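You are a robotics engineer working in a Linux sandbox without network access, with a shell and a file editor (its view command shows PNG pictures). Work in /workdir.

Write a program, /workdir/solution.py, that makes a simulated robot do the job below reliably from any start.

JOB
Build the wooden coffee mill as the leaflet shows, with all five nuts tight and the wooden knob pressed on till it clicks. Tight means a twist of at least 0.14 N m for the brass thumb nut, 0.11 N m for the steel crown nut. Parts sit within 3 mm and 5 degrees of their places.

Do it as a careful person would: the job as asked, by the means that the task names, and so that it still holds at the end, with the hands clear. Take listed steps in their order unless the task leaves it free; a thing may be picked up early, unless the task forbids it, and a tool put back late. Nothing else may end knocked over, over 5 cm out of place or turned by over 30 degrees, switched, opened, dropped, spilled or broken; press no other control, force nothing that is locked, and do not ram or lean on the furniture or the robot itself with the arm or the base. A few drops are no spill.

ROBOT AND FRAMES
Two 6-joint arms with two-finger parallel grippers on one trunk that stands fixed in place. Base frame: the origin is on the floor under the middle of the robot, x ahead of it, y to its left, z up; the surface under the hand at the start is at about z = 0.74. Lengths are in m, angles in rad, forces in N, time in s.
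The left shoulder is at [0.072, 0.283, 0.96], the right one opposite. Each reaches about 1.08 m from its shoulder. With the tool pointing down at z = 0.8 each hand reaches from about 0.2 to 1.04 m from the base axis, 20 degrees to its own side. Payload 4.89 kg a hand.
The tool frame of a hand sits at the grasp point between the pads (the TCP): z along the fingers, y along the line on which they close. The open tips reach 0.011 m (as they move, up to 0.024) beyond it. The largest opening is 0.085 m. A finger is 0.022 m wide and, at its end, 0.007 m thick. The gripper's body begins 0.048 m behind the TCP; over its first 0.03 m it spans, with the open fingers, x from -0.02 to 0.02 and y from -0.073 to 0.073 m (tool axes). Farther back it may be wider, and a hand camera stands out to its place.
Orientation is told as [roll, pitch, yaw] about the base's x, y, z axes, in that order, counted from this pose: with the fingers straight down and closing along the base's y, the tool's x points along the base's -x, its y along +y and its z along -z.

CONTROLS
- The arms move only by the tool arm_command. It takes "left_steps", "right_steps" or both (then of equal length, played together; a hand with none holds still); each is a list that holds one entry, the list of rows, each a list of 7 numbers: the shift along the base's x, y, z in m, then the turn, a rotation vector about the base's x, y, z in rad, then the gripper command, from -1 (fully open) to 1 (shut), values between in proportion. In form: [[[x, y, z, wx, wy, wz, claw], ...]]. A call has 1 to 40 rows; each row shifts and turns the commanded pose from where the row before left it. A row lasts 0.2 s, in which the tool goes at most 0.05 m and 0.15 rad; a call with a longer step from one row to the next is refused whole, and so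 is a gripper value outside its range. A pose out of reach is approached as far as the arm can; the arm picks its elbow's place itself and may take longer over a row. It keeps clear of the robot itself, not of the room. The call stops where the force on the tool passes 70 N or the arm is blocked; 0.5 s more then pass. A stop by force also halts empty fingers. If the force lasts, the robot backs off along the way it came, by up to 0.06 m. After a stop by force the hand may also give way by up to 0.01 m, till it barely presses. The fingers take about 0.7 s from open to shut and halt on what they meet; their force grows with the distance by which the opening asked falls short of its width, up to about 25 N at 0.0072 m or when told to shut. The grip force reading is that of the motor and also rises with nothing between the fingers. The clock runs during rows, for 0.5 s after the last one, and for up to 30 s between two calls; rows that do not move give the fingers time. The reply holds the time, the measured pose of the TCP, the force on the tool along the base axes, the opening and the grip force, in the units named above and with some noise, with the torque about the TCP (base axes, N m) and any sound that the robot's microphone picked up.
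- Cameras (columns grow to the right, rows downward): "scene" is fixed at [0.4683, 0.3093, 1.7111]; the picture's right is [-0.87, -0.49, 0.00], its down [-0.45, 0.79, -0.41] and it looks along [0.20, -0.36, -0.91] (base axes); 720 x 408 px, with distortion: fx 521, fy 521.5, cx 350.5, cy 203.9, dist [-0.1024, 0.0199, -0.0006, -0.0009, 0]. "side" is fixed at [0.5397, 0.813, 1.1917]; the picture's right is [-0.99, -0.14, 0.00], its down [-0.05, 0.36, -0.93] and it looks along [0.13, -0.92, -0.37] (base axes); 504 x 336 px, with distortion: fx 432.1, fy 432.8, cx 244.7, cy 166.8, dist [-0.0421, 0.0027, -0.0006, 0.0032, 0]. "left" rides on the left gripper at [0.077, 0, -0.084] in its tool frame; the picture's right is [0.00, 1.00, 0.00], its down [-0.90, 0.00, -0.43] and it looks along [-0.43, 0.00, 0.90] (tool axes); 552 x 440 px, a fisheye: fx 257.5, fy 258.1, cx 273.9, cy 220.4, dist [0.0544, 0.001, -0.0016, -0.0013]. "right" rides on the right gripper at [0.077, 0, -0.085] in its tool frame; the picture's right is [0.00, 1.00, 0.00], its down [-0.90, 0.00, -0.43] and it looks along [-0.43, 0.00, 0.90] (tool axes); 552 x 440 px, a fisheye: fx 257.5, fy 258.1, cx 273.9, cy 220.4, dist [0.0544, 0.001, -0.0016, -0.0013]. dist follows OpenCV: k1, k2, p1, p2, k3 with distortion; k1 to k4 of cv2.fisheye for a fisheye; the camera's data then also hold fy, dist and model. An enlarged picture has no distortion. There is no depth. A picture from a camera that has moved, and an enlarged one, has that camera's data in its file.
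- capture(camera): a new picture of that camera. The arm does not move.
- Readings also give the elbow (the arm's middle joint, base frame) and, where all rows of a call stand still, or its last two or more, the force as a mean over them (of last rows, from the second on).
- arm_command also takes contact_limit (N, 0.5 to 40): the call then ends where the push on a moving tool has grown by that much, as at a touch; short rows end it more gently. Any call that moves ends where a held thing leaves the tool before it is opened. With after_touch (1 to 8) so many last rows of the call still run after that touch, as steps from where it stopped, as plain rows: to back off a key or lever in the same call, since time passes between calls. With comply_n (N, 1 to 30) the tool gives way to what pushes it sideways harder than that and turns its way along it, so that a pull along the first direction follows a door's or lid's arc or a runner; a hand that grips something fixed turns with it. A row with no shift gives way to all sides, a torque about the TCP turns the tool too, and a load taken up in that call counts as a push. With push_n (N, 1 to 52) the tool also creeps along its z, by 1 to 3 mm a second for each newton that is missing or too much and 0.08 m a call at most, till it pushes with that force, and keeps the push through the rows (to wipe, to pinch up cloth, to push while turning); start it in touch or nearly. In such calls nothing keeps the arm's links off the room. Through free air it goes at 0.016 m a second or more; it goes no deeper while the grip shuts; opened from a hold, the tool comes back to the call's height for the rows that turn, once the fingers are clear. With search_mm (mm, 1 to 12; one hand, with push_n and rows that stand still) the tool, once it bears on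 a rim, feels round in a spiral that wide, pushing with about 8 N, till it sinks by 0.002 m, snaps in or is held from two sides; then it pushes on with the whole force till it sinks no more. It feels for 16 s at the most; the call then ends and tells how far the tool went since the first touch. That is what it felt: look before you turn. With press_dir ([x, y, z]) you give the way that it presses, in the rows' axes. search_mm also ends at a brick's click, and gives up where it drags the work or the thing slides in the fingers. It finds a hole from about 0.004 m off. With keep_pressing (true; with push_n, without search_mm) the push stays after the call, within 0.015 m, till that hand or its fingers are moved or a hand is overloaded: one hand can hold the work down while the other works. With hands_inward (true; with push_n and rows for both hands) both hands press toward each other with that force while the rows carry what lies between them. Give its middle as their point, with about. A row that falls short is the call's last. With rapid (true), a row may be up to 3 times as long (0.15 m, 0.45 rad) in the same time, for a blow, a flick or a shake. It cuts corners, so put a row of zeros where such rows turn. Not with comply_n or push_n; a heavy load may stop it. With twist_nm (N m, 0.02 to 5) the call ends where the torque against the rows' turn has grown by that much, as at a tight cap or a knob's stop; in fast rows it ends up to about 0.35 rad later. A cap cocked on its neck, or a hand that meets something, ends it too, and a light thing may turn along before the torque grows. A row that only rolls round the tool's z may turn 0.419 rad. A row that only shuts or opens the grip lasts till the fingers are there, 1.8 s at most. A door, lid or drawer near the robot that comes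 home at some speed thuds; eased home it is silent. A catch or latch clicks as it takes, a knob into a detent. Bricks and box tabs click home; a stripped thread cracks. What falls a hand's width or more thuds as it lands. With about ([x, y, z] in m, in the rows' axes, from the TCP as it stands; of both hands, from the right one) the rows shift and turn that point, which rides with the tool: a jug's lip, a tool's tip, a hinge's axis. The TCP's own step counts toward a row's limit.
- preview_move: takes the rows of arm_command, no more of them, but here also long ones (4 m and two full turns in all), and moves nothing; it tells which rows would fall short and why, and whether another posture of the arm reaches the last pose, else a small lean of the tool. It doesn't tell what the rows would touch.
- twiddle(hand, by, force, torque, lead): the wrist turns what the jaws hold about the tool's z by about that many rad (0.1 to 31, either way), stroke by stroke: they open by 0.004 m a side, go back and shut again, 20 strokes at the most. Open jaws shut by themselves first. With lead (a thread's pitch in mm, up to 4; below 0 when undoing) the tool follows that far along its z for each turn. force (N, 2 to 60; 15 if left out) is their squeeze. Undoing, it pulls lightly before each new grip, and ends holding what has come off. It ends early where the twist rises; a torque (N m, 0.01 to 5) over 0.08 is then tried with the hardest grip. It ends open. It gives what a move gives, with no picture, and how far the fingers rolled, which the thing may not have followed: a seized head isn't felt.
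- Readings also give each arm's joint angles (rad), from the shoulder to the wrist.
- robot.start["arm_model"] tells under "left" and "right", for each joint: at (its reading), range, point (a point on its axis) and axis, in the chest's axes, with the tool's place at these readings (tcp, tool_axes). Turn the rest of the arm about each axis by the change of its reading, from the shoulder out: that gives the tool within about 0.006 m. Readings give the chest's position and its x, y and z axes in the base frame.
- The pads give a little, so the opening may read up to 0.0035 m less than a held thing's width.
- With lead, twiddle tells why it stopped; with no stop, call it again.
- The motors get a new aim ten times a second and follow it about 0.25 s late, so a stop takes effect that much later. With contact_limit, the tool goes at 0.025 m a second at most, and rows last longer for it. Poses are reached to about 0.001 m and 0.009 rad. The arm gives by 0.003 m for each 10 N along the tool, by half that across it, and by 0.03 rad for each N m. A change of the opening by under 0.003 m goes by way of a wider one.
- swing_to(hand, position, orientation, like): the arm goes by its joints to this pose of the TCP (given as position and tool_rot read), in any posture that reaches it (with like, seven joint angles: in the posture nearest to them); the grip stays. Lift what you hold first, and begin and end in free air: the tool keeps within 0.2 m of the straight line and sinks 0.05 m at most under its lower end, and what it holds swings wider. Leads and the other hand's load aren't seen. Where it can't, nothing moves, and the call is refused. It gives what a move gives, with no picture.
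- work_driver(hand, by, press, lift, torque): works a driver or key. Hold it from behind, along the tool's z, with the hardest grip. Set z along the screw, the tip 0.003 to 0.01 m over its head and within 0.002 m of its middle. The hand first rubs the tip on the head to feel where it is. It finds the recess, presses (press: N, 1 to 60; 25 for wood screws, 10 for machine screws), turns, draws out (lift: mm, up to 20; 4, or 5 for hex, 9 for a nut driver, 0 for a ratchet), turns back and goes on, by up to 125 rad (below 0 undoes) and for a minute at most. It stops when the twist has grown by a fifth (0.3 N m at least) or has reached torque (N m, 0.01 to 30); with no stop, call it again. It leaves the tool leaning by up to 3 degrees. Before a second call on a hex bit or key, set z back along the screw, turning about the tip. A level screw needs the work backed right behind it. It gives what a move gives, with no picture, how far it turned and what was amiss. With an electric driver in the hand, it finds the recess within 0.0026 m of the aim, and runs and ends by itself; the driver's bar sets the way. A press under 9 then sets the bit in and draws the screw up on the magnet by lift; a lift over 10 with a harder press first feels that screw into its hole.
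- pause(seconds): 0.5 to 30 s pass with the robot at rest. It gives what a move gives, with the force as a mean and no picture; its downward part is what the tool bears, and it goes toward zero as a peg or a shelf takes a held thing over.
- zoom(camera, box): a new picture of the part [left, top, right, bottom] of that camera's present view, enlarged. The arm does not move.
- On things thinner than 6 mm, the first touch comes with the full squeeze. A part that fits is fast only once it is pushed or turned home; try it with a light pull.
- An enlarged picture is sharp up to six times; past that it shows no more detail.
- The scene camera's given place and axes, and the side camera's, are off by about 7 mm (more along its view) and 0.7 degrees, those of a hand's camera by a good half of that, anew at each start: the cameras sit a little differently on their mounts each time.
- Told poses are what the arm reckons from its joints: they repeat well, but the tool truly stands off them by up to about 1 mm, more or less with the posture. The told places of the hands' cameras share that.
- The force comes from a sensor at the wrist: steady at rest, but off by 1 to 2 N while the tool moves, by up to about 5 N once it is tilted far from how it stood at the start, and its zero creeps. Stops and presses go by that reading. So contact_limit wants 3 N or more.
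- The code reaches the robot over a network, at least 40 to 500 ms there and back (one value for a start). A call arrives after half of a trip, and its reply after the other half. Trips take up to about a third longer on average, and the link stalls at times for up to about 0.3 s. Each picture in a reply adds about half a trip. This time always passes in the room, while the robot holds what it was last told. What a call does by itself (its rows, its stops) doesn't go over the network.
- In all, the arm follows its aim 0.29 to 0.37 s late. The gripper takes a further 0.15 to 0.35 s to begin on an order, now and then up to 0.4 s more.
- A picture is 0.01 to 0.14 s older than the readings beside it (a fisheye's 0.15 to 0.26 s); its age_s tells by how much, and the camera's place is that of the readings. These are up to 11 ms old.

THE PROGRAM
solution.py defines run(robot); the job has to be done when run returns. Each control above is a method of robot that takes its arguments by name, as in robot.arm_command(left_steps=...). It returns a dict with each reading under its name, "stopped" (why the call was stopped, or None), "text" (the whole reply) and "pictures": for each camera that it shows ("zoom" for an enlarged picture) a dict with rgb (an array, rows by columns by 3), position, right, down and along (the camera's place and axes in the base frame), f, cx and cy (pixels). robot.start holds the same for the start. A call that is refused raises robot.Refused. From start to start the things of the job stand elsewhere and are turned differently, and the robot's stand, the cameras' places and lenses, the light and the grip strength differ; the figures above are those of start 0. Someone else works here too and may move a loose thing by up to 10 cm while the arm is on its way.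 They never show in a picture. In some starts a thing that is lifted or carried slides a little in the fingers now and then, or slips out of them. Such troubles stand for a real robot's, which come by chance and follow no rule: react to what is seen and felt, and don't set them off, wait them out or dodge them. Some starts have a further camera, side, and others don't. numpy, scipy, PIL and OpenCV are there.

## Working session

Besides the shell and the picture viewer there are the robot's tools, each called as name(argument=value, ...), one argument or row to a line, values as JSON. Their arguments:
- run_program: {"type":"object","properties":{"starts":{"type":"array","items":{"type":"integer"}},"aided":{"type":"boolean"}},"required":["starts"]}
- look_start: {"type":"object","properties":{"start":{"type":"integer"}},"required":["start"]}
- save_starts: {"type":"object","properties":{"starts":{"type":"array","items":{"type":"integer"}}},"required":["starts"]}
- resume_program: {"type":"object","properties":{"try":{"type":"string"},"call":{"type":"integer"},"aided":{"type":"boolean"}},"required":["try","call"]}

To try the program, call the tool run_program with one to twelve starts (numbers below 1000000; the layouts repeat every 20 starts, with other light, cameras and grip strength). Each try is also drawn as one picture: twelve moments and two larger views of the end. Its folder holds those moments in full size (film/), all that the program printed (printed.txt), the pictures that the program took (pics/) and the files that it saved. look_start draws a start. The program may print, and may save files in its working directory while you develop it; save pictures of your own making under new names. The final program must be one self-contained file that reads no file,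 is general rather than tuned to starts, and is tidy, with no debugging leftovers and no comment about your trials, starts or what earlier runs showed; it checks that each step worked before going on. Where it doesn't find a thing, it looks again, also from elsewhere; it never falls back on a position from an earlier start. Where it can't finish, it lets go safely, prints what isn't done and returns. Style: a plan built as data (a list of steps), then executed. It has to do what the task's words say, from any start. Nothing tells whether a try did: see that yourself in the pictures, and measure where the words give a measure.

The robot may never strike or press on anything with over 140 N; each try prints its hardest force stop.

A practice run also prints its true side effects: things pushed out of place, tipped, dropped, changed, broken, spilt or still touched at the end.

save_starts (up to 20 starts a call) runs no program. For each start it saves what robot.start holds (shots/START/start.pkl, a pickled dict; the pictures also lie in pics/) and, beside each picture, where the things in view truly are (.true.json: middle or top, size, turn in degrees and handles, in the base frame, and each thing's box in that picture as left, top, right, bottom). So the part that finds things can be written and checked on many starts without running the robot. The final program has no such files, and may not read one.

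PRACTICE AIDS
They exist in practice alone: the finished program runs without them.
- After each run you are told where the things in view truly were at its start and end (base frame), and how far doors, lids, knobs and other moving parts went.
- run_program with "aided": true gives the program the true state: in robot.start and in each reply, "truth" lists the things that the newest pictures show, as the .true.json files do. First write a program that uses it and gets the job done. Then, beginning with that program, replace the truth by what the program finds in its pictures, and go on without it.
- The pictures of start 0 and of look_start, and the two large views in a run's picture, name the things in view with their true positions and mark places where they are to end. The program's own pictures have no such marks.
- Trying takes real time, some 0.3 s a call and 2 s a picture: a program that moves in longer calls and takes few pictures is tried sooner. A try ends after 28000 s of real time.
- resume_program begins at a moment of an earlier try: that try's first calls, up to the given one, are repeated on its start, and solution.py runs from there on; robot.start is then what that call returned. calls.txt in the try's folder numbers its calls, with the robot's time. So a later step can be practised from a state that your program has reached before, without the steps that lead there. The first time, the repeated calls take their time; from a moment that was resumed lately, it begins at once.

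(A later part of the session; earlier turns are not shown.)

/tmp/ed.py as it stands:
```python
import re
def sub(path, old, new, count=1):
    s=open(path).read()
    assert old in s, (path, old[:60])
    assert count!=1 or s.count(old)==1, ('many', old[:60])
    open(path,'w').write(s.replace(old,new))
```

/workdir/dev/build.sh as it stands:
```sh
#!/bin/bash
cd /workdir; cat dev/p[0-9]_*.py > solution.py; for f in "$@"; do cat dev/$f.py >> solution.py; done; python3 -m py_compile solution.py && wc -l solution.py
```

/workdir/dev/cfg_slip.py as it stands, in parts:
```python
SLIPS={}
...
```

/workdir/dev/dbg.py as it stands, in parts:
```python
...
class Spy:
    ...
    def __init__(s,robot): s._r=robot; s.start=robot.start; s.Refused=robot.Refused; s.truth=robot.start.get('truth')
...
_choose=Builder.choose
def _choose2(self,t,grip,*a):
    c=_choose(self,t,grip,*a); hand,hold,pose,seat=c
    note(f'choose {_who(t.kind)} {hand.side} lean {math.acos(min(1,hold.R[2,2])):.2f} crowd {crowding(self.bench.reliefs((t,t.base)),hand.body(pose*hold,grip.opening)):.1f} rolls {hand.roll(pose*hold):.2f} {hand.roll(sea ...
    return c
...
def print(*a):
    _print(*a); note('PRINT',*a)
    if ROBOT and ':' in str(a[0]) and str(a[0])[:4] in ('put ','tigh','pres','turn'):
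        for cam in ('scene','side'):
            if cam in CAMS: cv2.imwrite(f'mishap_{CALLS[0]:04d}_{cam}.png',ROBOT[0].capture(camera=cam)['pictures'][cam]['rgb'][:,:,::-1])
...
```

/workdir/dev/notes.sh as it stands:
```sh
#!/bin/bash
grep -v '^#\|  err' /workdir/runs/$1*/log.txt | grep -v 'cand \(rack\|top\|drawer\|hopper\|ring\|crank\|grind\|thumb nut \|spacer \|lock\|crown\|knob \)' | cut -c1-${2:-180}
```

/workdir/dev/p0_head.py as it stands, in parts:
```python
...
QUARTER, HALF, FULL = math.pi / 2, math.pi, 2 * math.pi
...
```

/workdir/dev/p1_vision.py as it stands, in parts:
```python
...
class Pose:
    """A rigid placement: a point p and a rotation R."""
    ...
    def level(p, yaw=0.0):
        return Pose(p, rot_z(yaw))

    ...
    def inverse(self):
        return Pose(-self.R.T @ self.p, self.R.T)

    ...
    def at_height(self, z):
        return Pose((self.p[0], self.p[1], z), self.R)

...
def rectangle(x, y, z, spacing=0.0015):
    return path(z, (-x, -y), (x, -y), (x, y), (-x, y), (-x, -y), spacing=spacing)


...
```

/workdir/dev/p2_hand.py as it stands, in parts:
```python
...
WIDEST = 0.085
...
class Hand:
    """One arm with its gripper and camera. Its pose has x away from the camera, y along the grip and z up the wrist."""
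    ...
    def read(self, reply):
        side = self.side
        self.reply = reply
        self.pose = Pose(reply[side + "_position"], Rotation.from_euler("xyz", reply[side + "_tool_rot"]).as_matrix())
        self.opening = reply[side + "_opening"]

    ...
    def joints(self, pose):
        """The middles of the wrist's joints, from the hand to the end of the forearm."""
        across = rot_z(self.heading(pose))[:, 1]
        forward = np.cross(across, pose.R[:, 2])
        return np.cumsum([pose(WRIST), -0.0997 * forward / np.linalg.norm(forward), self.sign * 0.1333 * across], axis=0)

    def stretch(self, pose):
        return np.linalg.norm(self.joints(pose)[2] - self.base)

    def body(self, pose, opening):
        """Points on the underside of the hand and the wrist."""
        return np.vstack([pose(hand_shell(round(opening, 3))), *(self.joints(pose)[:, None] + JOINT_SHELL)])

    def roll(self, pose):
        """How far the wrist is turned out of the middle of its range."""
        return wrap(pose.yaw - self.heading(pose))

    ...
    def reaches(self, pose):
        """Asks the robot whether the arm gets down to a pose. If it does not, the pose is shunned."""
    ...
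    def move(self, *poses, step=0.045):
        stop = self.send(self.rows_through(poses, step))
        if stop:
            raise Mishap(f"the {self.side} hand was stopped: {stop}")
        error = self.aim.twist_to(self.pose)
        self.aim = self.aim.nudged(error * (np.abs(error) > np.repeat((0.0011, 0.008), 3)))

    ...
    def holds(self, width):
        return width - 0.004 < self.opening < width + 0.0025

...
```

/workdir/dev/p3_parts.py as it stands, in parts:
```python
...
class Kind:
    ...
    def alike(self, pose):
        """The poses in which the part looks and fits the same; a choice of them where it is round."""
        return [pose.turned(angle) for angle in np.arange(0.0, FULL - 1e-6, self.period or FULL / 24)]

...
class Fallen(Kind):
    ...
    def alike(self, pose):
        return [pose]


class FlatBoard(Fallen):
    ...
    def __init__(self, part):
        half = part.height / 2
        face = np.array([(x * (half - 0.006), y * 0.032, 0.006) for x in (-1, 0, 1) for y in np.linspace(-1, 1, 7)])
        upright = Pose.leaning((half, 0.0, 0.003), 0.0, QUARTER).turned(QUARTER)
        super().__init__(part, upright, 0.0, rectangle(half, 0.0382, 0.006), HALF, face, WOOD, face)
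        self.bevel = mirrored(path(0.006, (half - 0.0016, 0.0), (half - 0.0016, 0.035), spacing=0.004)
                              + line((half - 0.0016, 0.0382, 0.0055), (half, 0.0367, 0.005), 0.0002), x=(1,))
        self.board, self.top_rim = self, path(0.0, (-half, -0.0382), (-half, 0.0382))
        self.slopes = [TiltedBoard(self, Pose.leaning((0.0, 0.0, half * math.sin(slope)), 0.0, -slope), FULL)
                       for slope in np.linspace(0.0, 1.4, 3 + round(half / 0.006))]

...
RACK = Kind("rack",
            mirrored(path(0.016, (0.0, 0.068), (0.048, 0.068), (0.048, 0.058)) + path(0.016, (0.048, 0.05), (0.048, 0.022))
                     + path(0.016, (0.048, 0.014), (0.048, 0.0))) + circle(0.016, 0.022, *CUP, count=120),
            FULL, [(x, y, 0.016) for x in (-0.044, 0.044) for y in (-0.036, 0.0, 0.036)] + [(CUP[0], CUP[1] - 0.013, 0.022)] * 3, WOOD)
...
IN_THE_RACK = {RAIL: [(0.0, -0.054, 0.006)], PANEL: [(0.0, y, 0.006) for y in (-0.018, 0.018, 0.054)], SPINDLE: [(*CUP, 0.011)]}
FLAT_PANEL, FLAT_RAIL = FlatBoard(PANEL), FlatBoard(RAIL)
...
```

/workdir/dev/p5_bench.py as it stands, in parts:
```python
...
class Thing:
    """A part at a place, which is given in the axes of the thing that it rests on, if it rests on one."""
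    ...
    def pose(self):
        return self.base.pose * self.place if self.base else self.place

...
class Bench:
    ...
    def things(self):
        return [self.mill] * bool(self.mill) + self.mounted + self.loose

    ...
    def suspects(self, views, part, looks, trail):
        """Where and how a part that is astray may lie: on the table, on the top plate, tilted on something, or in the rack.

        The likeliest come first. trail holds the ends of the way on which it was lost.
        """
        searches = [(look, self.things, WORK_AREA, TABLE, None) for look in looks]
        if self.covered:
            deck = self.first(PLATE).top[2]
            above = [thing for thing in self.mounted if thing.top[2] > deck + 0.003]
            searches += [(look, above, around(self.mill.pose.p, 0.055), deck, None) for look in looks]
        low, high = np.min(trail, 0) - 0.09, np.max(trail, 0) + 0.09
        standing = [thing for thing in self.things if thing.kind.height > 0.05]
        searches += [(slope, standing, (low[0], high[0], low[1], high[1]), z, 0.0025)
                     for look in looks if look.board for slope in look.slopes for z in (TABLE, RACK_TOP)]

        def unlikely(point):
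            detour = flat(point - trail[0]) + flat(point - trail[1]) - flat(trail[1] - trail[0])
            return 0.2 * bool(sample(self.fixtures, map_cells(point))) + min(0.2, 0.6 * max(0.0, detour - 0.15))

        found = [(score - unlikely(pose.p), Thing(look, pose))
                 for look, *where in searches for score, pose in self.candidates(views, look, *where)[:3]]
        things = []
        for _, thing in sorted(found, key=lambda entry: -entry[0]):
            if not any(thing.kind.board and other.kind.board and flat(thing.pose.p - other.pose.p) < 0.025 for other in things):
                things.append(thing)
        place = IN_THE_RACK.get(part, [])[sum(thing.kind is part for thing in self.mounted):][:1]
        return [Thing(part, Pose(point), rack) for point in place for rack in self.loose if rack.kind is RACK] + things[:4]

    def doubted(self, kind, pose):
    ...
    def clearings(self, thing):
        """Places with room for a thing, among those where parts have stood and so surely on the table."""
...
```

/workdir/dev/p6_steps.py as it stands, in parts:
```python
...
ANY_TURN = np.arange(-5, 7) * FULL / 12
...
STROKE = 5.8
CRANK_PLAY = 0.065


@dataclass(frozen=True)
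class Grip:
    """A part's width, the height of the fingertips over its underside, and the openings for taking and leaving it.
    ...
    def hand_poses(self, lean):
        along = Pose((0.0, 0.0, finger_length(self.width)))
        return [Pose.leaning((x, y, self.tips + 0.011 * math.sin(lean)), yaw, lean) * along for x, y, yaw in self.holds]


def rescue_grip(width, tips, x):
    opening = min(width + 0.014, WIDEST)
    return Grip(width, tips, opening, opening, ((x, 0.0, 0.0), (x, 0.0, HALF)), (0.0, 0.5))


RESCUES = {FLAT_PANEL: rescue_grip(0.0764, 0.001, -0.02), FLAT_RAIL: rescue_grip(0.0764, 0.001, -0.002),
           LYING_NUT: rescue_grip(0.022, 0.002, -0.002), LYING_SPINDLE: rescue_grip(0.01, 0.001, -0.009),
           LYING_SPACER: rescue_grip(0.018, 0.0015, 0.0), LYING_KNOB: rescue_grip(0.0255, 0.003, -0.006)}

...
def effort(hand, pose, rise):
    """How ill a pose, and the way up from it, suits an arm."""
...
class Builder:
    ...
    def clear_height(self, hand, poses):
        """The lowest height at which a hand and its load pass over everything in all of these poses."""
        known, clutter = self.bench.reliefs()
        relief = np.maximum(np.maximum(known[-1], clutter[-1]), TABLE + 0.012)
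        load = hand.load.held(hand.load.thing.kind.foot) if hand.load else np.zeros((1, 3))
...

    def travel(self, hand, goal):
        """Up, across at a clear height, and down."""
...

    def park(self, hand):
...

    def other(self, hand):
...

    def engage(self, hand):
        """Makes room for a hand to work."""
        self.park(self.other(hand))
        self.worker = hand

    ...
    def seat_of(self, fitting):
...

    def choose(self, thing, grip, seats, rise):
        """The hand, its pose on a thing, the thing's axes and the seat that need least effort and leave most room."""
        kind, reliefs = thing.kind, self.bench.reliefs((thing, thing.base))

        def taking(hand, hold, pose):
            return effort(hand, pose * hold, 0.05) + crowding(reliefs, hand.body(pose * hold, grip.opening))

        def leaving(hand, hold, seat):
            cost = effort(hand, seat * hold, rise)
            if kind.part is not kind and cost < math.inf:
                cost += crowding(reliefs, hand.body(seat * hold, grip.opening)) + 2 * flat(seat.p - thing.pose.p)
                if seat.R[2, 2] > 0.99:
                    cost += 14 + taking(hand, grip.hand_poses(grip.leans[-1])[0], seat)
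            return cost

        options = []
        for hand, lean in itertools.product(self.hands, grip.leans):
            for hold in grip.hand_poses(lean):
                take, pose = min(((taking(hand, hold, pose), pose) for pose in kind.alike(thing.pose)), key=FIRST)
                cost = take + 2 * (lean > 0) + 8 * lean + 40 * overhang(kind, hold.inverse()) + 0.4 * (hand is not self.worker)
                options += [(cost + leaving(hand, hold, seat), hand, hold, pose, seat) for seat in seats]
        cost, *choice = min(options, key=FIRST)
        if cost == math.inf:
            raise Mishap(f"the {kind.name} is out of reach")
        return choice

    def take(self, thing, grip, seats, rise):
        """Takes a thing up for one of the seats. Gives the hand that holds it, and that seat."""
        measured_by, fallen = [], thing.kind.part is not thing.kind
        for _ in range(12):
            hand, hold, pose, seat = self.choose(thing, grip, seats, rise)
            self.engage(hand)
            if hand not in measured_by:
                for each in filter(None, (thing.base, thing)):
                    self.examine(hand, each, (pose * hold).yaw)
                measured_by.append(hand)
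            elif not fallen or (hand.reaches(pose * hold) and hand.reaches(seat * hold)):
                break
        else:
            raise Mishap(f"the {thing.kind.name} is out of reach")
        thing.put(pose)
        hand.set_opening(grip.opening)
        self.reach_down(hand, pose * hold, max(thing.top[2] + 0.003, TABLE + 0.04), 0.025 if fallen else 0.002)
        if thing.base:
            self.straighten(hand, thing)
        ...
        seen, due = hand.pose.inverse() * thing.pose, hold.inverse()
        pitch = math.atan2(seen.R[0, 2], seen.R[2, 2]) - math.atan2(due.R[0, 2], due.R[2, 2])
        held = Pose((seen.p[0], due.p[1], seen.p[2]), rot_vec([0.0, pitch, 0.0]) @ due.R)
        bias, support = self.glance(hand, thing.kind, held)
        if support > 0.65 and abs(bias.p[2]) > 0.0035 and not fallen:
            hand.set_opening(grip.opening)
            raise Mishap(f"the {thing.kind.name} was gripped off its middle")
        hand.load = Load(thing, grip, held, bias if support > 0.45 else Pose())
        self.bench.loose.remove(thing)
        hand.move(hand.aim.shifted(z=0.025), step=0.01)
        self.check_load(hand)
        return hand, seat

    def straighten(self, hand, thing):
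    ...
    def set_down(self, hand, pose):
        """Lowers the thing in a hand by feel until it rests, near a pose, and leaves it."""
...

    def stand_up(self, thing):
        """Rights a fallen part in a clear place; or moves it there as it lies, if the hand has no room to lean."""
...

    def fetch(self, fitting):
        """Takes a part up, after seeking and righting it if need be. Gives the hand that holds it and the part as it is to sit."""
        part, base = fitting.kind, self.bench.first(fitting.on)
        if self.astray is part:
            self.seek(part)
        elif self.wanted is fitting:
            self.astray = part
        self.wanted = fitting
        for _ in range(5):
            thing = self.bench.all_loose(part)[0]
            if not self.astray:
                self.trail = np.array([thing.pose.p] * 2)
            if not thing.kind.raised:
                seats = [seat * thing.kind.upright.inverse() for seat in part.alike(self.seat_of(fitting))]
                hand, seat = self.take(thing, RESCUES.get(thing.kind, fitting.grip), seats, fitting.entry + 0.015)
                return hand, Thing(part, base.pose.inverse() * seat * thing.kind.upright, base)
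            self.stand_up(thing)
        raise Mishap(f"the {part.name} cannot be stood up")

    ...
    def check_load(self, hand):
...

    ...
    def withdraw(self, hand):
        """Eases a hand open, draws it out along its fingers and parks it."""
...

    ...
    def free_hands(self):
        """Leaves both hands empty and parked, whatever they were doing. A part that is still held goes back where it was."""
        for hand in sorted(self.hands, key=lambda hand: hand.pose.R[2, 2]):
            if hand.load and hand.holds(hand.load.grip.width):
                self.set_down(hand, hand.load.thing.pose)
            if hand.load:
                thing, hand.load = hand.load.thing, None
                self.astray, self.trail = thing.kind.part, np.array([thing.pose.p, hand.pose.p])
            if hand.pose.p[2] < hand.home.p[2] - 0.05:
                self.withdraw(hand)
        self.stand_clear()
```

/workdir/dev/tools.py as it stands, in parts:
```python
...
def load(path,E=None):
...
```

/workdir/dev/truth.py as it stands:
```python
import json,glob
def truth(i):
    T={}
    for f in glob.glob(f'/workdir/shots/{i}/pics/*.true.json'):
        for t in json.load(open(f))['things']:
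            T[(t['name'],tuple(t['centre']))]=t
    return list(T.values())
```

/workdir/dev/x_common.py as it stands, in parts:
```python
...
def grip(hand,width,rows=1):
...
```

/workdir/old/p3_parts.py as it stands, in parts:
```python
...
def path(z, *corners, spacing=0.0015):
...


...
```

```bash
cd /workdir; dev/notes.sh 034_start24 200 | grep -v "^   locate wall panel v.*yaw -9[0-9]" | cut -c1-210; ls runs/034_start24/*.png; cat dev/sh.py
```

```text
   ===== 6 put the right wall in real 0 04:03:05
   choose wall panel left lean 0.00 crowd 0.6 rolls -1.40 -1.45 seat [ 0.585 -0.026  0.754] [0. 0. 1.]
   locate rack v85 score 0.80 at [0.752 0.163] yaw -90.0 moved [-0.5  1.5] 0.4
   choose wall panel left lean 0.00 crowd 0.6 rolls -1.39 -1.45 seat [ 0.585 -0.026  0.754] [0. 0. 1.]
   track v94 0.78 [0.  0.7 0.3]
   PRINT put the right wall in: the left hand was stopped: stopped in row 9 (left hand): the held thing left the tool; the commanded pose is now the measured one
   cand mill 0.38(0.626,-0.044,68) 0.17(0.596,-0.128,71) 0.15(0.662,0.041,68)
   cand wall panel 0.40(0.573,0.278,91) 0.39(0.814,0.280,91) 0.37(0.782,0.280,91)
   cand wall panel* 0.34(0.559,0.286,0) 0.33(0.259,-0.382,0) 0.31(0.788,0.287,179)
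   cand wall panel* 
   cand wall panel* 0.21(0.636,0.206,-3) 0.20(0.731,0.174,-3) 0.19(0.711,0.254,-88)
   cand wall panel* 0.10(0.636,0.206,177)
   cand wall panel* 0.25(0.729,0.174,0) 0.22(0.729,0.139,4) 0.22(0.711,0.254,93)
   cand wall panel* 
   cand wall panel* 0.25(0.764,0.174,0) 0.22(0.729,0.174,179) 0.20(0.636,0.204,174)
   cand wall panel* 0.13(0.699,0.174,0) 0.10(0.739,0.066,-87)
   cand wall panel* 0.16(0.731,0.174,178) 0.16(0.634,0.204,178) 0.15(0.736,0.059,-87)
   cand wall panel* 0.13(0.736,0.066,-87)
   cand wall panel* 0.18(0.691,0.171,0) 0.17(0.734,0.141,4) 0.15(0.739,0.059,-87)
   cand wall panel* 0.17(0.716,0.066,-90) 0.12(0.624,0.221,-90) 0.11(0.749,0.066,-85)
   cand wall panel* 0.25(0.619,0.254,98) 0.23(0.619,0.219,-90) 0.20(0.659,0.254,79)
   cand wall panel* 0.22(0.634,0.254,88) 0.16(0.664,0.254,93) 0.14(0.714,0.066,-91)
   cand wall panel* 0.42(0.674,0.254,93) 0.40(0.619,0.254,88) 0.34(0.781,0.254,88)
   cand wall panel* 0.15(0.669,0.249,93) 0.14(0.631,0.249,93) 0.12(0.754,0.251,87)
   cand wall panel* 0.33(0.683,0.249,93) 0.31(0.629,0.246,93) 0.30(0.731,0.249,93)
   cand wall panel* 0.13(0.709,0.076,-91) 0.12(0.619,0.236,-91)
   cand wall panel* 0.24(0.619,0.234,-91) 0.23(0.731,0.246,92) 0.21(0.664,0.246,92)
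   locate rack v123 score 0.79 at [0.7517 0.1639] yaw -90.0 moved [-2.3  0.9] -0.9
   board wall panel base True v127 likeness 1.53 from [0.734 0.164 0.746] -90 to [0.7337 0.1629 0.746 ] -90 Kind z 0.000 n [0. 0. 1.] 5s
   choose wall panel left lean 0.00 crowd 0.6 rolls -1.39 -1.45 seat [ 0.584 -0.027  0.754] [0. 0. 1.]
   locate rack v129 score 0.80 at [0.7521 0.1632] yaw -90.0 moved [ 0.4 -0.8] -0.1
   choose wall panel left lean 0.00 crowd 0.6 rolls -1.39 -1.45 seat [ 0.584 -0.027  0.754] [0. 0. 1.]
   track v136 0.83 [0.  0.7 0.6]
   locate posts v139 score 0.53 at [ 0.6265 -0.0432] yaw -112.7 moved [0.3 0.8] -0.4
   track v140 0.63 [ 0.   0.  -0.1]
   LOWER wall panel True off [ 0.3 -0.3  0.3]
   ===== 7 put the back wall in real 139 04:05:24
   choose wall panel left lean 0.00 crowd 0.6 rolls -1.40 0.17 seat [ 0.609 -0.085  0.754] [0. 0. 1.]
   locate rack v147 score 0.79 at [0.752  0.1633] yaw -89.9 moved [-0.1  0.1] 0.1
   locate wall panel v149 score 0.49 at [0.7701 0.1683] yaw -89.9 moved [ 0.1 -2.6] 0.0
   locate wall panel v149 score 0.51 at [0.7705 0.1642] yaw -89.9 moved [ 0.5 -2.9] 0.0
   locate wall panel v149 score 0.81 at [0.7704 0.163 ] yaw -89.9 moved [ 0.4 -0.3] 0.0
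   locate wall panel v149 score 0.80 at [0.7703 0.1627] yaw -89.9 moved [0.3 3.2] 0.0
   locate wall panel v149 score 0.50 at [0.7704 0.1534] yaw -89.9 moved [ 0.4 -2.2] 0.0
   choose wall panel left lean 0.00 crowd 0.6 rolls -1.40 0.17 seat [ 0.609 -0.085  0.754] [0. 0. 1.]
   track v156 0.83 [ 0.   0.4 -0. ]
   PRINT put the back wall in: STAGED drop
   cand mill 0.45(0.626,-0.044,68) 0.22(0.711,-0.080,68) 0.18(0.671,-0.029,12)
   cand wall panel 0.36(0.331,0.308,98) 0.36(0.433,0.415,91) 0.35(0.379,0.310,91)
   cand wall panel* 0.36(0.259,-0.469,0) 0.36(0.258,-0.156,179) 0.34(0.259,-0.278,0)
   cand wall panel* 0.23(0.770,0.143,89) 0.14(0.812,0.141,-173) 0.10(0.740,0.141,-92)
   cand wall panel* 0.52(0.770,0.146,-177) 0.32(0.765,0.176,179) 0.24(0.847,0.221,-96)
   cand wall panel* 0.25(0.777,0.141,93) 0.10(0.802,0.011,-77)
   cand wall panel* 0.48(0.760,0.146,-5) 0.30(0.765,0.178,-178) 0.27(0.790,0.151,97)
   cand wall panel* 0.19(0.767,0.143,-173)
   cand wall panel* 0.35(0.760,0.148,-7) 0.25(0.762,0.181,-177) 0.24(0.787,0.163,-84)
   cand wall panel* 0.12(0.755,0.143,0)
   cand wall panel* 0.30(0.765,0.158,91) 0.22(0.797,0.158,-0) 0.21(0.740,0.183,-169)
   cand wall panel* 0.14(0.797,0.016,-78)
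   cand wall panel* 0.33(0.765,0.156,94) 0.22(0.762,0.011,-78) 0.21(0.765,0.213,-87)
   cand wall panel* 0.18(0.787,0.013,-76) 0.10(0.755,0.011,-85)
   cand wall panel* 0.33(0.762,0.011,-80) 0.32(0.762,0.156,93) 0.25(0.747,0.186,-1)
   cand wall panel* 0.12(0.765,0.013,-81)
   cand wall panel* 0.30(0.757,0.161,-174) 0.26(0.762,0.016,-81) 0.20(0.730,0.153,98)
   cand wall panel* 
   cand wall panel* 0.21(0.737,0.138,0) 0.20(0.757,0.166,-180) 0.19(0.770,0.023,-77)
   cand wall panel* 0.14(0.855,0.013,-172) 0.12(0.860,0.156,-177) 0.11(0.855,0.193,-177)
   cand wall panel* 0.24(0.752,0.148,92) 0.22(0.747,0.211,92) 0.19(0.812,0.168,-177)
   locate rack v185 score 0.55 at [0.7513 0.1642] yaw -90.0 moved [0.3 1.2] 0.3
   board wall panel base True v189 likeness 0.83 from [0.769 0.164 0.746] -90 to [0.7573 0.1622 0.746 ] -90 Kind z 0.000 n [0. 0. 1.] 4s
   board wall panel* base False v193 likeness 1.23 from [0.77  0.146 0.756] -177 to [0.7678 0.1452 0.74  ] -178 TiltedBoard z 0.019 n [0.02 0.04 1.  ] 10s
   board wall panel* base False v197 likeness 1.20 from [0.765 0.176 0.756] 179 to [0.7675 0.1458 0.74  ] -178 TiltedBoard z 0.020 n [0.02 0.04 1.  ] 12s
   board wall panel* base False v201 likeness 0.97 from [0.762 0.011 0.756] -80 to [ 0.7654 -0.0148  0.74  ] -170 TiltedBoard z 0.005 n [0.05 0.   1.  ] 13s
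   board wall panel* base False v205 likeness 1.06 from [0.747 0.211 0.756] 92 to [0.768  0.1764 0.74  ] 90 TiltedBoard z 0.004 n [ 0.04 -0.11  0.99] 12s
   choose wall panel* left lean 0.00 crowd 16.0 rolls 0.23 -1.77 seat [0.581 0.111 0.721] [ 0.03 -0.04  1.  ]
   locate wall panel* v207 score 0.28 at [0.7671 0.1456] yaw -178.2 moved [-0.7  0.3] 0.0
   choose wall panel* left lean 0.00 crowd 16.0 rolls 0.23 -1.77 seat [0.581 0.111 0.721] [ 0.03 -0.04  1.  ]
   preview every row is in reach
   preview every row is in reach
   track v216 0.58 [-0.  -1.7 -0.4]
   choose wall panel* right lean 0.00 crowd 0.0 rolls 0.45 -0.12 seat [ 0.726 -0.206  0.74 ] [0. 0. 1.]
   locate wall panel* v230 score 0.58 at [0.5809 0.1084] yaw 59.7 moved [-1.1 -1.6] -0.3
   choose wall panel* right lean 0.00 crowd 0.0 rolls 0.44 -0.12 seat [ 0.726 -0.206  0.74 ] [0. 0. 1.]
   preview every row is in reach
   preview every row is in reach
   track v238 0.85 [-0.   0.   0.9]
   choose wall panel* right lean 0.50 crowd 0.0 rolls -0.15 -0.12 seat [ 0.511 -0.2    0.774] [0.88 0.   0.48]
   locate wall panel* v247 score 0.58 at [ 0.7268 -0.2061] yaw 0.0 moved [ 0.8 -0.1] 0.0
   choose wall panel* right lean 0.50 crowd 0.0 rolls -0.15 -0.12 seat [ 0.511 -0.2    0.774] [0.88 0.   0.48]
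   preview every row is in reach
   preview every row is in reach
   track v253 0.93 [-0.1  0.2  0.3]
   choose wall panel right lean 0.00 crowd 0.0 rolls 1.39 -0.73 seat [ 0.609 -0.085  0.754] [0. 0. 1.]
   locate wall panel v261 score 0.42 at [ 0.5185 -0.208 ] yaw 89.8 moved [ 4.5 -8. ] -0.2
   PRINT put the back wall in: the wall panel is not where it was seen
   cand mill 0.38(0.627,-0.044,68) 0.17(0.697,-0.085,42) 0.16(0.595,-0.128,71)
   cand wall panel 0.39(0.527,-0.237,84) 0.38(0.583,-0.225,84) 0.38(0.782,0.280,91)
   cand wall panel* 0.64(0.550,-0.200,0) 0.35(0.562,0.287,0) 0.31(0.259,-0.380,0)
   cand wall panel* 0.14(0.737,0.173,-3) 0.13(0.770,0.173,-7)
   cand wall panel* 0.40(0.735,0.171,179) 0.31(0.767,0.171,0) 0.28(0.765,0.141,0)
   cand wall panel* 0.18(0.735,0.171,0) 0.16(0.770,0.173,-5)
   cand wall panel* 0.35(0.730,0.171,0) 0.34(0.765,0.171,-1) 0.29(0.730,0.138,0)
   cand wall panel* 0.14(0.767,0.173,-7) 0.13(0.735,0.171,0)
   cand wall panel* 0.34(0.762,0.171,-7) 0.30(0.732,0.168,0) 0.29(0.762,0.138,179)
   cand wall panel* 0.19(0.737,0.171,178) 0.12(0.737,0.063,-87)
   cand wall panel* 0.29(0.765,0.171,-178) 0.28(0.735,0.168,178) 0.23(0.695,0.171,-0)
   cand wall panel* 0.14(0.737,0.066,-87)
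   cand wall panel* 0.30(0.767,0.171,179) 0.24(0.735,0.168,0) 0.24(0.767,0.128,179)
   cand wall panel* 0.19(0.735,0.063,-85) 0.12(0.745,0.171,-1) 0.11(0.705,0.063,-90)
   cand wall panel* 0.29(0.742,0.168,0) 0.24(0.742,0.138,-1) 0.20(0.730,0.056,-85)
   cand wall panel* 0.16(0.732,0.066,-86) 0.16(0.665,0.253,83) 0.12(0.785,0.253,88)
   cand wall panel* 0.46(0.660,0.253,88) 0.39(0.727,0.253,88) 0.39(0.770,0.253,88)
   cand wall panel* 0.16(0.687,0.251,87) 0.15(0.752,0.171,-180) 0.15(0.785,0.251,87)
   cand wall panel* 0.37(0.750,0.168,-180) 0.34(0.672,0.248,93) 0.31(0.705,0.248,87)
   cand wall panel* 0.24(0.755,0.171,178) 0.16(0.732,0.076,-91) 0.16(0.860,0.178,178)
   cand wall panel* 0.40(0.755,0.168,178) 0.29(0.750,0.143,178) 0.24(0.782,0.168,178)
   locate rack v286 score 0.65 at [0.7532 0.1617] yaw -90.1 moved [0.7 1.7] 0.3
   board wall panel base True v290 likeness 1.01 from [0.771 0.162 0.746] -90 to [0.7712 0.1616 0.746 ] -90 Kind z 0.000 n [0. 0. 1.] 5s
   board wall panel* base False v295 likeness 1.75 from [ 0.55 -0.2   0.74] 0 to [ 0.5508 -0.2002  0.74  ] -0 FlatBoard z 0.000 n [0. 0. 1.] 11s
   choose wall panel* right lean 0.00 crowd 0.0 rolls -0.18 0.85 seat [ 0.546 -0.17   0.74 ] [0. 0. 1.]
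   locate wall panel* v297 score 0.60 at [ 0.5507 -0.2001] yaw -0.2 moved [-0.1  0.1] 0.1
   choose wall panel* left lean 0.50 crowd 10.6 rolls -2.52 0.65 seat [0.553 0.079 0.774] [0.76 0.44 0.48]
   locate wall panel* v300 score 0.69 at [ 0.5512 -0.1999] yaw 179.9 moved [0.4 0.1] 0.1
   choose wall panel* left lean 0.50 crowd 10.6 rolls -2.52 0.65 seat [0.553 0.079 0.774] [0.76 0.44 0.48]
   preview every row is in reach
   preview every row is in reach
   PRINT put the back wall in: the fingers did not close on the wall panel
   PRINT FAILED 7 put the back wall in
   PRINT panel:l0.3
   PRINT real 471 s, calls 310, sim 667.5 04:10:56
runs/034_start24/film.png
runs/034_start24/mishap_0097_scene.png
runs/034_start24/mishap_0159_scene.png
runs/034_start24/mishap_0261_scene.png
runs/034_start24/mishap_0309_scene.png
exec(open('/workdir/dev/tools.py').read())
run=sys.argv[1]; cols=int(sys.argv[2]); size=int(sys.argv[3]); ns=[int(a) for a in sys.argv[4:]]
vs=[lv(p) for p in sorted(glob.glob(f'/workdir/runs/{run}*/v*.pkl')) if not ns or int(os.path.basename(p)[1:-4]) in ns]
def g(v):
    im=v.rgb[::-1,::-1].astype(float); im=255*(im/max(120,np.percentile(im,99.5)))**0.8
    return cv2.resize(np.clip(im,0,255).astype(np.uint8),(size,size),interpolation=cv2.INTER_AREA)
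sheet('/workdir/my/m.png',[g(v) for v in vs],cols,[f"{v.n} {v.d['tag']}" for v in vs])
```

```bash
cd /workdir; python3 dev/sh.py 034_start24 5 340 127 189 193 207 216 230 238 247 253 261 290 295 297 300; grep -n "^#\(25[0-9]\|26[01]\|30[0-9]\) " runs/034_start24/log.txt | cut -c1-250
```

```text
350:#250 s7 t=531.4 (1.4s) arm_command right  p=[0.6998, -0.2061, 0.7957] r=[-0.003, -0.497, 0.0] F=[0.4, 0.1, -0.3] T=[0.01, 0.06, 0.02] w=0.0852 g=0.0  
353:#251 s7 t=533.9 (1.3s) arm_command right {'contact_limit': 4} p=[0.7, -0.2061, 0.7594] r=[-0.003, -0.497, -0.002] F=[0.7, -0.1, 0.2] T=[0.02, 0.11, 0.02] w=0.0852 g=0.0  
355:#252 s7 t=535.8 (1.4s) arm_command right  p=[0.7, -0.2061, 0.7594] r=[-0.002, -0.497, -0.002] F=[0.62, -0.17, 0.18] T=[0.06, 0.1, 0.03] w=0.0768 g=32.7  
358:#254 s7 t=537.7 (1.4s) arm_command right  p=[0.6995, -0.2061, 0.7841] r=[-0.002, -0.497, -0.002] F=[1.2, 0.6, -0.9] T=[-0.06, 0.12, -0.06] w=0.0768 g=31.5  
360:#255 s7 t=542.0 (3.5s) arm_command right  p=[0.5299, -0.1999, 0.8475] r=[0.002, 1.073, 0.002] F=[0.6, -0.7, 3.5] T=[0.08, -0.52, -0.14] w=0.0768 g=31.4  
362:#256 s7 t=543.1 (0.9s) arm_command right  p=[0.5304, -0.1999, 0.8302] r=[0.002, 1.072, 0.002] F=[0.4, -0.7, 3.2] T=[0.06, -0.5, -0.13] w=0.0768 g=32.3  
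364:#257 s7 t=547.1 (2.9s) arm_command right {'contact_limit': 4} p=[0.5302, -0.1998, 0.8022] r=[0.0, 1.074, 0.0] F=[0.1, -0.6, 3.7] T=[0.04, -0.48, -0.12] w=0.0768 g=32.0 STOP stopped in row 17 (right hand): touch 
366:#258 s7 t=548.3 (1.5s) arm_command right  p=[0.5302, -0.1998, 0.8023] r=[0.0, 1.074, 0.002] F=[0.21, -0.42, 3.68] T=[0.05, -0.52, -0.1] w=0.0852 g=0.1  
368:#259 s7 t=550.0 (0.9s) arm_command right  p=[0.5305, -0.1998, 0.8319] r=[0.0, 1.074, 0.002] F=[0.8, -1.0, 2.9] T=[0.09, -0.42, -0.21] w=0.0852 g=0.0  
371:#260 s7 t=555.0 (2.5s) arm_command right  p=[0.5167, -0.1229, 0.945] r=[-0.003, 0.003, 1.569] F=[0.8, -0.2, 0.2] T=[0.06, 0.09, 0.0] w=0.0852 g=0.1  
462:#303 s7 t=656.7 (1.4s) arm_command left  p=[0.5789, -0.1998, 0.7957] r=[-0.004, -0.499, 3.135] F=[2.1, -0.9, 1.6] T=[0.09, 0.15, -0.07] w=0.0852 g=0.1  
465:#304 s7 t=658.2 (0.9s) arm_command left  p=[0.5789, -0.2001, 0.7962] r=[-0.003, -0.499, -3.14] F=[2.3, 0.0, 0.4] T=[0.0, 0.26, 0.01] w=0.0852 g=0.1  
467:#305 s7 t=659.7 (0.8s) arm_command left  p=[0.578, -0.1996, 0.7962] r=[-0.001, -0.499, 3.138] F=[1.5, 0.1, 0.7] T=[0.0, 0.12, 0.0] w=0.0852 g=0.1  
469:#306 s7 t=662.2 (1.5s) arm_command left {'contact_limit': 4} p=[0.5781, -0.2, 0.7624] r=[0.0, -0.498, 3.138] F=[2.4, 0.3, 1.8] T=[-0.04, 0.19, 0.03] w=0.0852 g=0.0 STOP stopped in row 9 (left hand): touch 
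471:#307 s7 t=663.3 (0.8s) arm_command left  p=[0.5779, -0.2, 0.7637] r=[-0.004, -0.499, 3.138] F=[2.0, -0.1, 0.0] T=[0.01, 0.25, 0.01] w=0.0852 g=0.0  
473:#308 s7 t=665.2 (1.3s) arm_command left  p=[0.5807, -0.2003, 0.7721] r=[0.0, -0.496, 3.14] F=[2.66, -0.26, 11.15] T=[-0.06, 0.21, 0.05] w=0.0 g=21.7  
475:#309 s7 t=667.5 (1.4s) arm_command left  p=[0.5807, -0.2002, 0.7718] r=[0.0, -0.496, 3.14] F=[1.81, -0.1, 0.82] T=[-0.03, 0.18, 0.01] w=0.0849 g=0.1  
```

View /workdir/my/m.png

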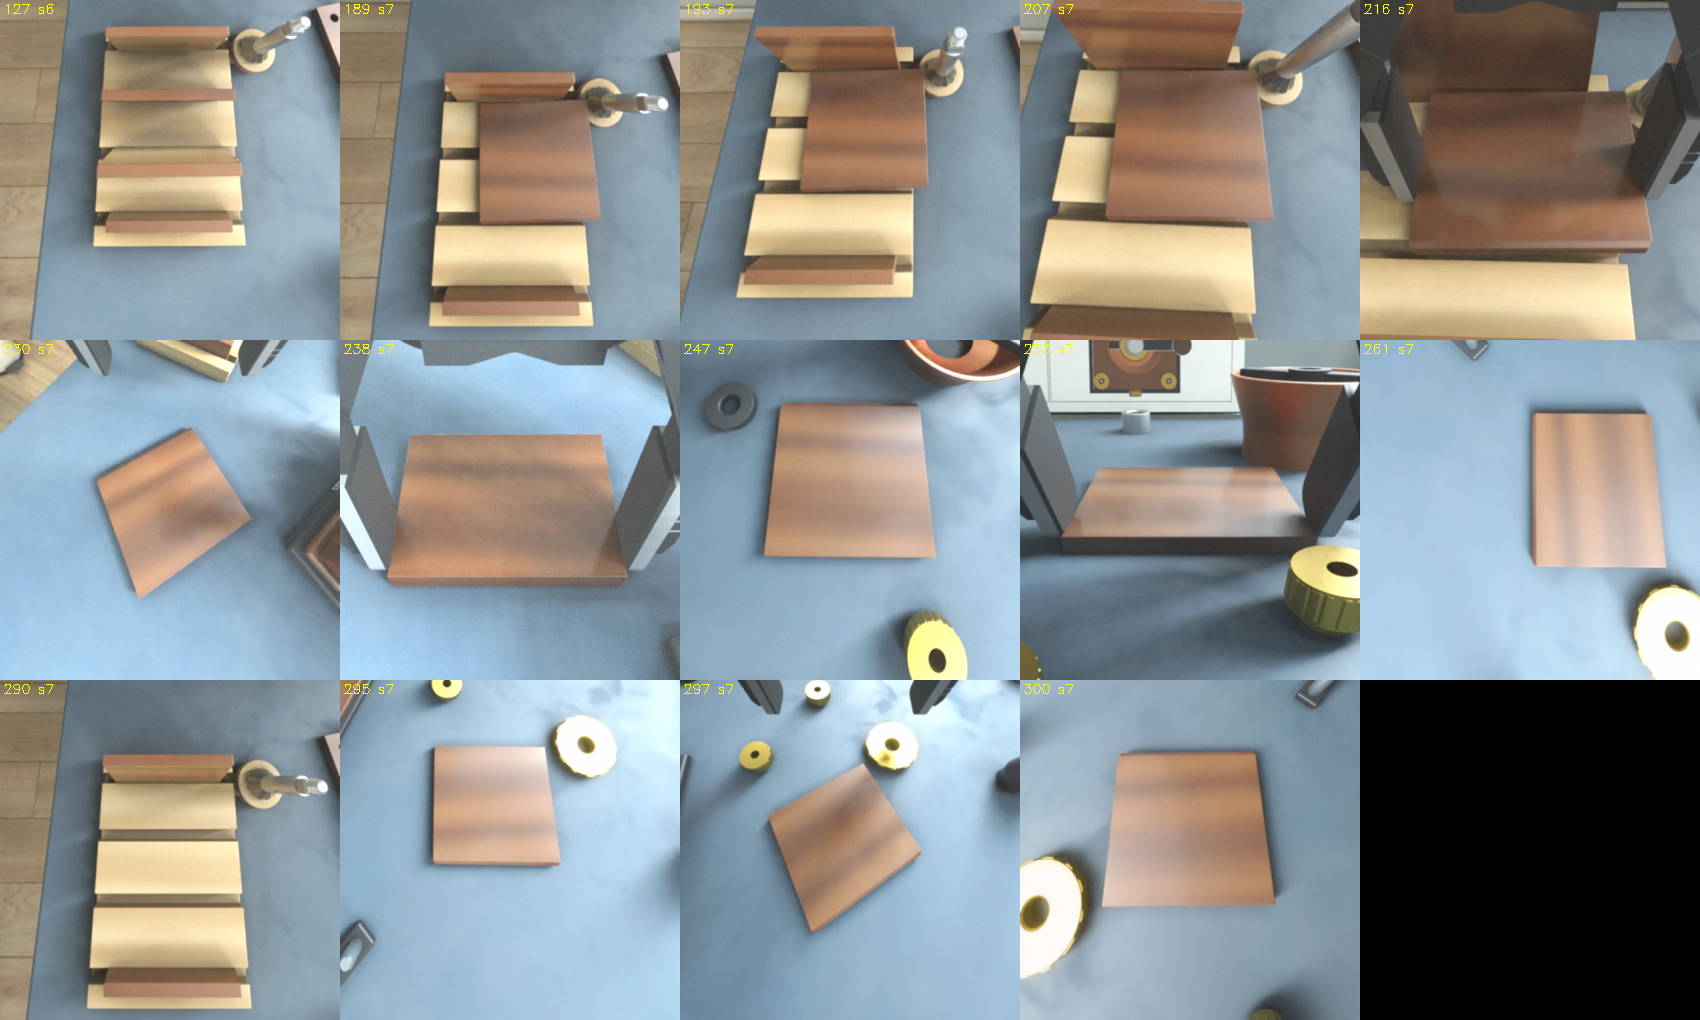

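```bash
cd /workdir; cp dev/p*.py bak2/ 2>/dev/null; cat > /tmp/e3.py <<'EOF'
import sys; sys.path.insert(0,'/tmp')
from ed import sub
P='/workdir/dev/p6_steps.py'
sub(P,'''def rescue_grip(width, tips, x):
    opening = min(width + 0.014, WIDEST)
    return Grip(width, tips, opening, opening, ((x, 0.0, 0.0), (x, 0.0, HALF)), (0.0, 0.5))


RESCUES = {FLAT_PANEL: rescue_grip(0.0764, 0.001, -0.02), FLAT_RAIL: rescue_grip(0.0764, 0.001, -0.002),
''','''def rescue_grip(width, tips, x):
    opening = min(width + 0.014, WIDEST)
    return Grip(width, tips, opening, opening, ((x, 0.0, 0.0), (x, 0.0, HALF)), (0.0, 0.5))


BY_THE_ENDS = Grip(0.0764, 0.001, WIDEST, WIDEST, ((0.0, 0.0, HALF), (0.0, 0.0, 0.0)), (0.0, 0.2))
RESCUES = {FLAT_PANEL: BY_THE_ENDS, FLAT_RAIL: BY_THE_ENDS,
''')
sub(P,'''CRANK_PLAY = 0.065
''','''CRANK_PLAY = 0.065
MEETING_POINT = (0.68, 0.0, 1.02)
''')
sub(P,'''        """Makes room for a hand to work."""
        self.park(self.other(hand))
''','''        """Makes room for a hand to work, unless the other is holding something out to it."""
        if not self.other(hand).load:
            self.park(self.other(hand))
''')
sub(P,'''        """The hand, its pose on a thing, the thing's axes and the seat that need least effort and leave most room."""''',
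'''        """The hand, its pose on a thing, the thing's axes and the seat that need least effort and leave most room.

        A seat of None stands for the other hand, to which a board can be held out only with the camera under it.
        """''')
sub(P,'''            cost = effort(hand, seat * hold, rise)
            if kind.part''','''            if seat is None:
                return 0.0 if hold.R[0, 0] < 0 else math.inf
            cost = effort(hand, seat * hold, rise)
            if kind.part''')
sub(P,"cost += 14 + taking(hand,","cost += 2 + 24 * grip.leans[-1] + taking(hand,")
sub(P,"for hand, lean in itertools.product(self.hands, grip.leans):","for hand, lean in itertools.product([hand for hand in self.hands if not hand.load], grip.leans):")
sub(P,"elif not fallen or (hand.reaches(pose * hold) and hand.reaches(seat * hold)):","elif not fallen or all(hand.reaches(place * hold) for place in (pose, seat) if place):")
sub(P,'''        self.bench.loose.remove(thing)
        hand.move(''','''        self.bench.loose.remove(thing)
        if self.other(hand).load:
            self.other(hand).load, hand.load.thing = None, self.bench.next_in_rack(thing.kind)[0]
            self.withdraw(self.other(hand))
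        hand.move(''')
sub(P,'''    def fetch(self, fitting):''','''    def hold_out(self, thing):
        """Holds a flat board upright in the air for the other hand; or first moves it as it lies, where it is easier to take."""
        places = [Pose.level(point, yaw) for point in self.bench.clearings(thing) for yaw in ANY_TURN]
        hand, place = self.take(thing, BY_THE_ENDS, [None] + places, 0.05)
        if place:
            self.set_down(hand, place)
            self.bench.loose.insert(0, Thing(thing.kind, place))
            return
        goal = min((Pose.level(MEETING_POINT, side - 0.5 * hand.sign) * hand.load.upright.inverse() for side in (QUARTER, -QUARTER)),
                   key=lambda pose: pose.R[0, 2])
        goal = goal.at_height(max(goal.p[2], *self.clear_height(hand, [goal])))
        self.travel(hand, Pose.level(goal.p, goal.yaw))
        hand.move(goal)
        self.check_load(hand)
        upright = hand.pose * hand.load.upright
        self.bench.loose.insert(0, Thing(thing.kind.part, Pose.level(upright.p, upright.yaw)))

    def fetch(self, fitting):''')
sub(P,'''            if not thing.kind.raised:
                seats = [seat * thing.kind.upright.inverse() for seat in part.alike(self.seat_of(fitting))]
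                hand, seat = self.take(thing, RESCUES.get(thing.kind, fitting.grip), seats, fitting.entry + 0.015)
                return hand, Thing(part, base.pose.inverse() * seat * thing.kind.upright, base)
            self.stand_up(thing)
''','''            if thing.kind.raised:
                self.stand_up(thing)
            elif thing.kind.board:
                self.hold_out(thing)
            else:
                seats = [seat * thing.kind.upright.inverse() for seat in part.alike(self.seat_of(fitting))]
                hand, seat = self.take(thing, RESCUES.get(thing.kind, fitting.grip), seats, fitting.entry + 0.015)
                return hand, Thing(part, base.pose.inverse() * seat * thing.kind.upright, base)
''')
sub(P,'''        for hand in sorted(self.hands, key=lambda hand: hand.pose.R[2, 2]):
            if hand.load and hand.holds(hand.load.grip.width):
                self.set_down(hand, hand.load.thing.pose)
''','''        for hand in sorted(self.hands, key=lambda hand: (bool(hand.load), hand.pose.R[2, 2])):
            if hand.load and hand.holds(hand.load.grip.width):
                self.engage(hand)
                thing, hold = hand.load.thing, hand.load.held.inverse()
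                self.set_down(hand, min(thing.kind.alike(thing.pose), key=lambda pose: effort(hand, pose * hold, 0.05)))
''')
Q='/workdir/dev/p3_parts.py'
sub(Q,"super().__init__(part, upright, 0.0, rectangle(half","super().__init__(part, upright, None, rectangle(half")
B='/workdir/dev/p5_bench.py'
sub(B,'''        place = IN_THE_RACK.get(part, [])[sum(thing.kind is part for thing in self.mounted):][:1]
        return [Thing(part, Pose(point), rack) for point in place for rack in self.loose if rack.kind is RACK] + things[:4]
''','''        return self.next_in_rack(part) + things[:4]

    def next_in_rack(self, part):
        """The part as it stood in the rack, in a list that is empty if it does not come from there."""
        place = IN_THE_RACK.get(part, [])[sum(thing.kind is part for thing in self.mounted):][:1]
        return [Thing(part, Pose(point), rack) for point in place for rack in self.loose if rack.kind is RACK]
''')
D='/workdir/dev/dbg.py'
sub(D,"c=_choose(self,t,grip,*a); hand,hold,pose,seat=c","c=_choose(self,t,grip,*a); hand,hold,pose,seat=c; seat=seat or pose")
EOF
python3 /tmp/e3.py; grep -n "^#\(26[0-9]\|28[0-9]\|29[0-9]\) " runs/034_start24/log.txt | cut -c1-140 | head -12; sed -n '258,264p;282,292p' runs/034_start24/calls.txt; wc -l runs/034_start24/calls.txt; ls runs/034_start24/*.pkl | grep state
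```

```text
371:#260 s7 t=555.0 (2.5s) arm_command right  p=[0.5167, -0.1229, 0.945] r=[-0.003, 0.003, 1.569] F=[0.8, -0.2, 0.2] T=[0.06, 0.09, 0.0] w=0
375:#263 s7 t=557.1 (1.0s) arm_command right  p=[0.5165, -0.1229, 0.9747] r=[-0.003, 0.003, 1.569] F=[0.4, -0.2, 0.5] T=[0.04, 0.04, -0.02] 
378:#264 s7 t=561.6 (2.5s) arm_command right  p=[0.4503, -0.4598, 1.0799] r=[0.0, 0.002, 0.002] F=[0.2, 0.1, 0.5] T=[0.01, 0.02, -0.02] w=0.
380:#265 s7 t=564.1 (1.4s) arm_command left  p=[0.4346, 0.187, 1.08] r=[-0.001, 0.0, -0.002] F=[0.6, 0.2, 0.0] T=[-0.02, 0.1, 0.0] w=0.0852 
382:#267 s7 t=566.5 (1.3s) arm_command left  p=[0.664, 0.1872, 1.0797] r=[-0.001, 0.002, -0.002] F=[0.0, 0.3, -0.4] T=[-0.02, -0.01, 0.0] w=
384:#269 s7 t=568.8 (1.2s) arm_command left  p=[0.784, 0.1868, 1.1033] r=[-0.003, -0.25, 0.0] F=[-0.1, -1.1, 0.2] T=[0.18, 0.0, 0.05] w=0.08
396:#280 s7 t=585.1 (1.1s) arm_command right  p=[0.6572, -0.4121, 1.0856] r=[-0.002, 0.002, 0.003] F=[0.0, -0.2, 0.6] T=[0.03, 0.01, -0.03] 
398:#282 s7 t=587.6 (1.2s) arm_command right  p=[0.4277, -0.4123, 1.0852] r=[-0.002, 0.0, 0.003] F=[0.4, -0.1, -0.1] T=[0.02, 0.04, 0.0] w=0
432:#284 s7 t=610.8 (9.7s) arm_command right  p=[0.4505, -0.46, 1.0798] r=[-0.002, 0.0, 0.003] F=[0.4, -1.0, 0.8] T=[0.14, 0.05, -0.01] w=0.
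434:#285 s7 t=615.4 (2.3s) arm_command left  p=[0.8356, 0.157, 0.9125] r=[-0.002, -0.002, 0.0] F=[0.3, -0.8, 0.3] T=[0.12, 0.07, 0.01] w=0.0
437:#287 s7 t=618.2 (1.5s) arm_command left  p=[0.8195, 0.1581, 0.9347] r=[-0.002, -0.003, 0.0] F=[1.4, 0.3, 0.9] T=[0.0, 0.21, 0.01] w=0.08
439:#289 s7 t=619.9 (0.9s) arm_command left  p=[0.8901, 0.1585, 0.9344] r=[-0.002, -0.002, 0.0] F=[0.0, 0.0, 0.7] T=[0.01, -0.03, 0.0] w=0.0
258 548.3 s arm_command
259 550.0 s arm_command
260 555.0 s arm_command
261 555.1 s zoom
262 555.3 s capture
263 557.1 s arm_command
264 561.6 s arm_command
282 587.6 s arm_command
283 587.7 s zoom
284 610.8 s arm_command
285 615.4 s arm_command
286 615.4 s zoom
287 618.2 s arm_command
288 618.3 s zoom
289 619.9 s arm_command
290 620.0 s zoom
291 624.8 s arm_command
292 628.7 s arm_command
310 runs/034_start24/calls.txt
runs/034_start24/state_0083_s6.pkl
runs/034_start24/state_0145_s7.pkl
```

```bash
cd /workdir; cat > dev/cfg.py <<'EOF'
SLIPS.update(s7=0.035,s8=0.08,s9=0.03)
CFG=dict(attempts=3,last=10,state='/workdir/runs/033_start24/state_0083_s6.pkl')
EOF
dev/build.sh dbg cfg_slip cfg; python3 - <<'EOF'
exec(open('/workdir/dev/tools.py').read())
class R: start=pickle.load(open('/workdir/shots/4/start.pkl','rb'))
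for side in ('left','right'):
    h=Hand(R,side)
    for lean in (0,0.2):
        hold=BY_THE_ENDS.hand_poses(lean)[0]; up=hold.inverse()*FLAT_PANEL.upright
        goal=min((Pose.level(MEETING_POINT,s-0.5*h.sign)*up.inverse() for s in (QUARTER,-QUARTER)),key=lambda p:p.R[0,2])
        print(side,goal.p,goal.yaw,goal.R[:,0].round(2),goal.R[:,2].round(2),h.roll(goal),h.stretch(goal),h.joints(goal).round(2).tolist(),h.body(goal,0.077)[:,2].min())
EOF
```

```text
1887 solution.py
left [0.6693 0.0059 1.0545] -0.5 [ 0. -0.  1.] [-0.88  0.48  0.  ] -0.1276608811913289 0.4781695995917602 [[0.46, 0.12, 1.05], [0.46, 0.12, 0.95], [0.51, 0.25, 0.95]] 0.8948
left [0.6676 0.0068 1.0517] -0.5 [-0.17  0.1   0.98] [-0.86  0.47 -0.2 ] -0.12688752852602114 0.5040054906489942 [[0.46, 0.12, 1.0], [0.48, 0.11, 0.91], [0.53, 0.24, 0.91]] 0.8459122118689919
right [ 0.6693 -0.0059  1.0545] 0.5 [ 0. -0.  1.] [-0.88 -0.48  0.  ] 0.1276608811913289 0.4781695995917602 [[0.46, -0.12, 1.05], [0.46, -0.12, 0.95], [0.51, -0.25, 0.95]] 0.8948
right [ 0.6676 -0.0068  1.0517] 0.5 [-0.17 -0.1   0.98] [-0.86 -0.47 -0.2 ] 0.12688752852602114 0.5040054906489942 [[0.46, -0.12, 1.0], [0.48, -0.11, 0.91], [0.53, -0.24, 0.91]] 0.8459122118689919
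```

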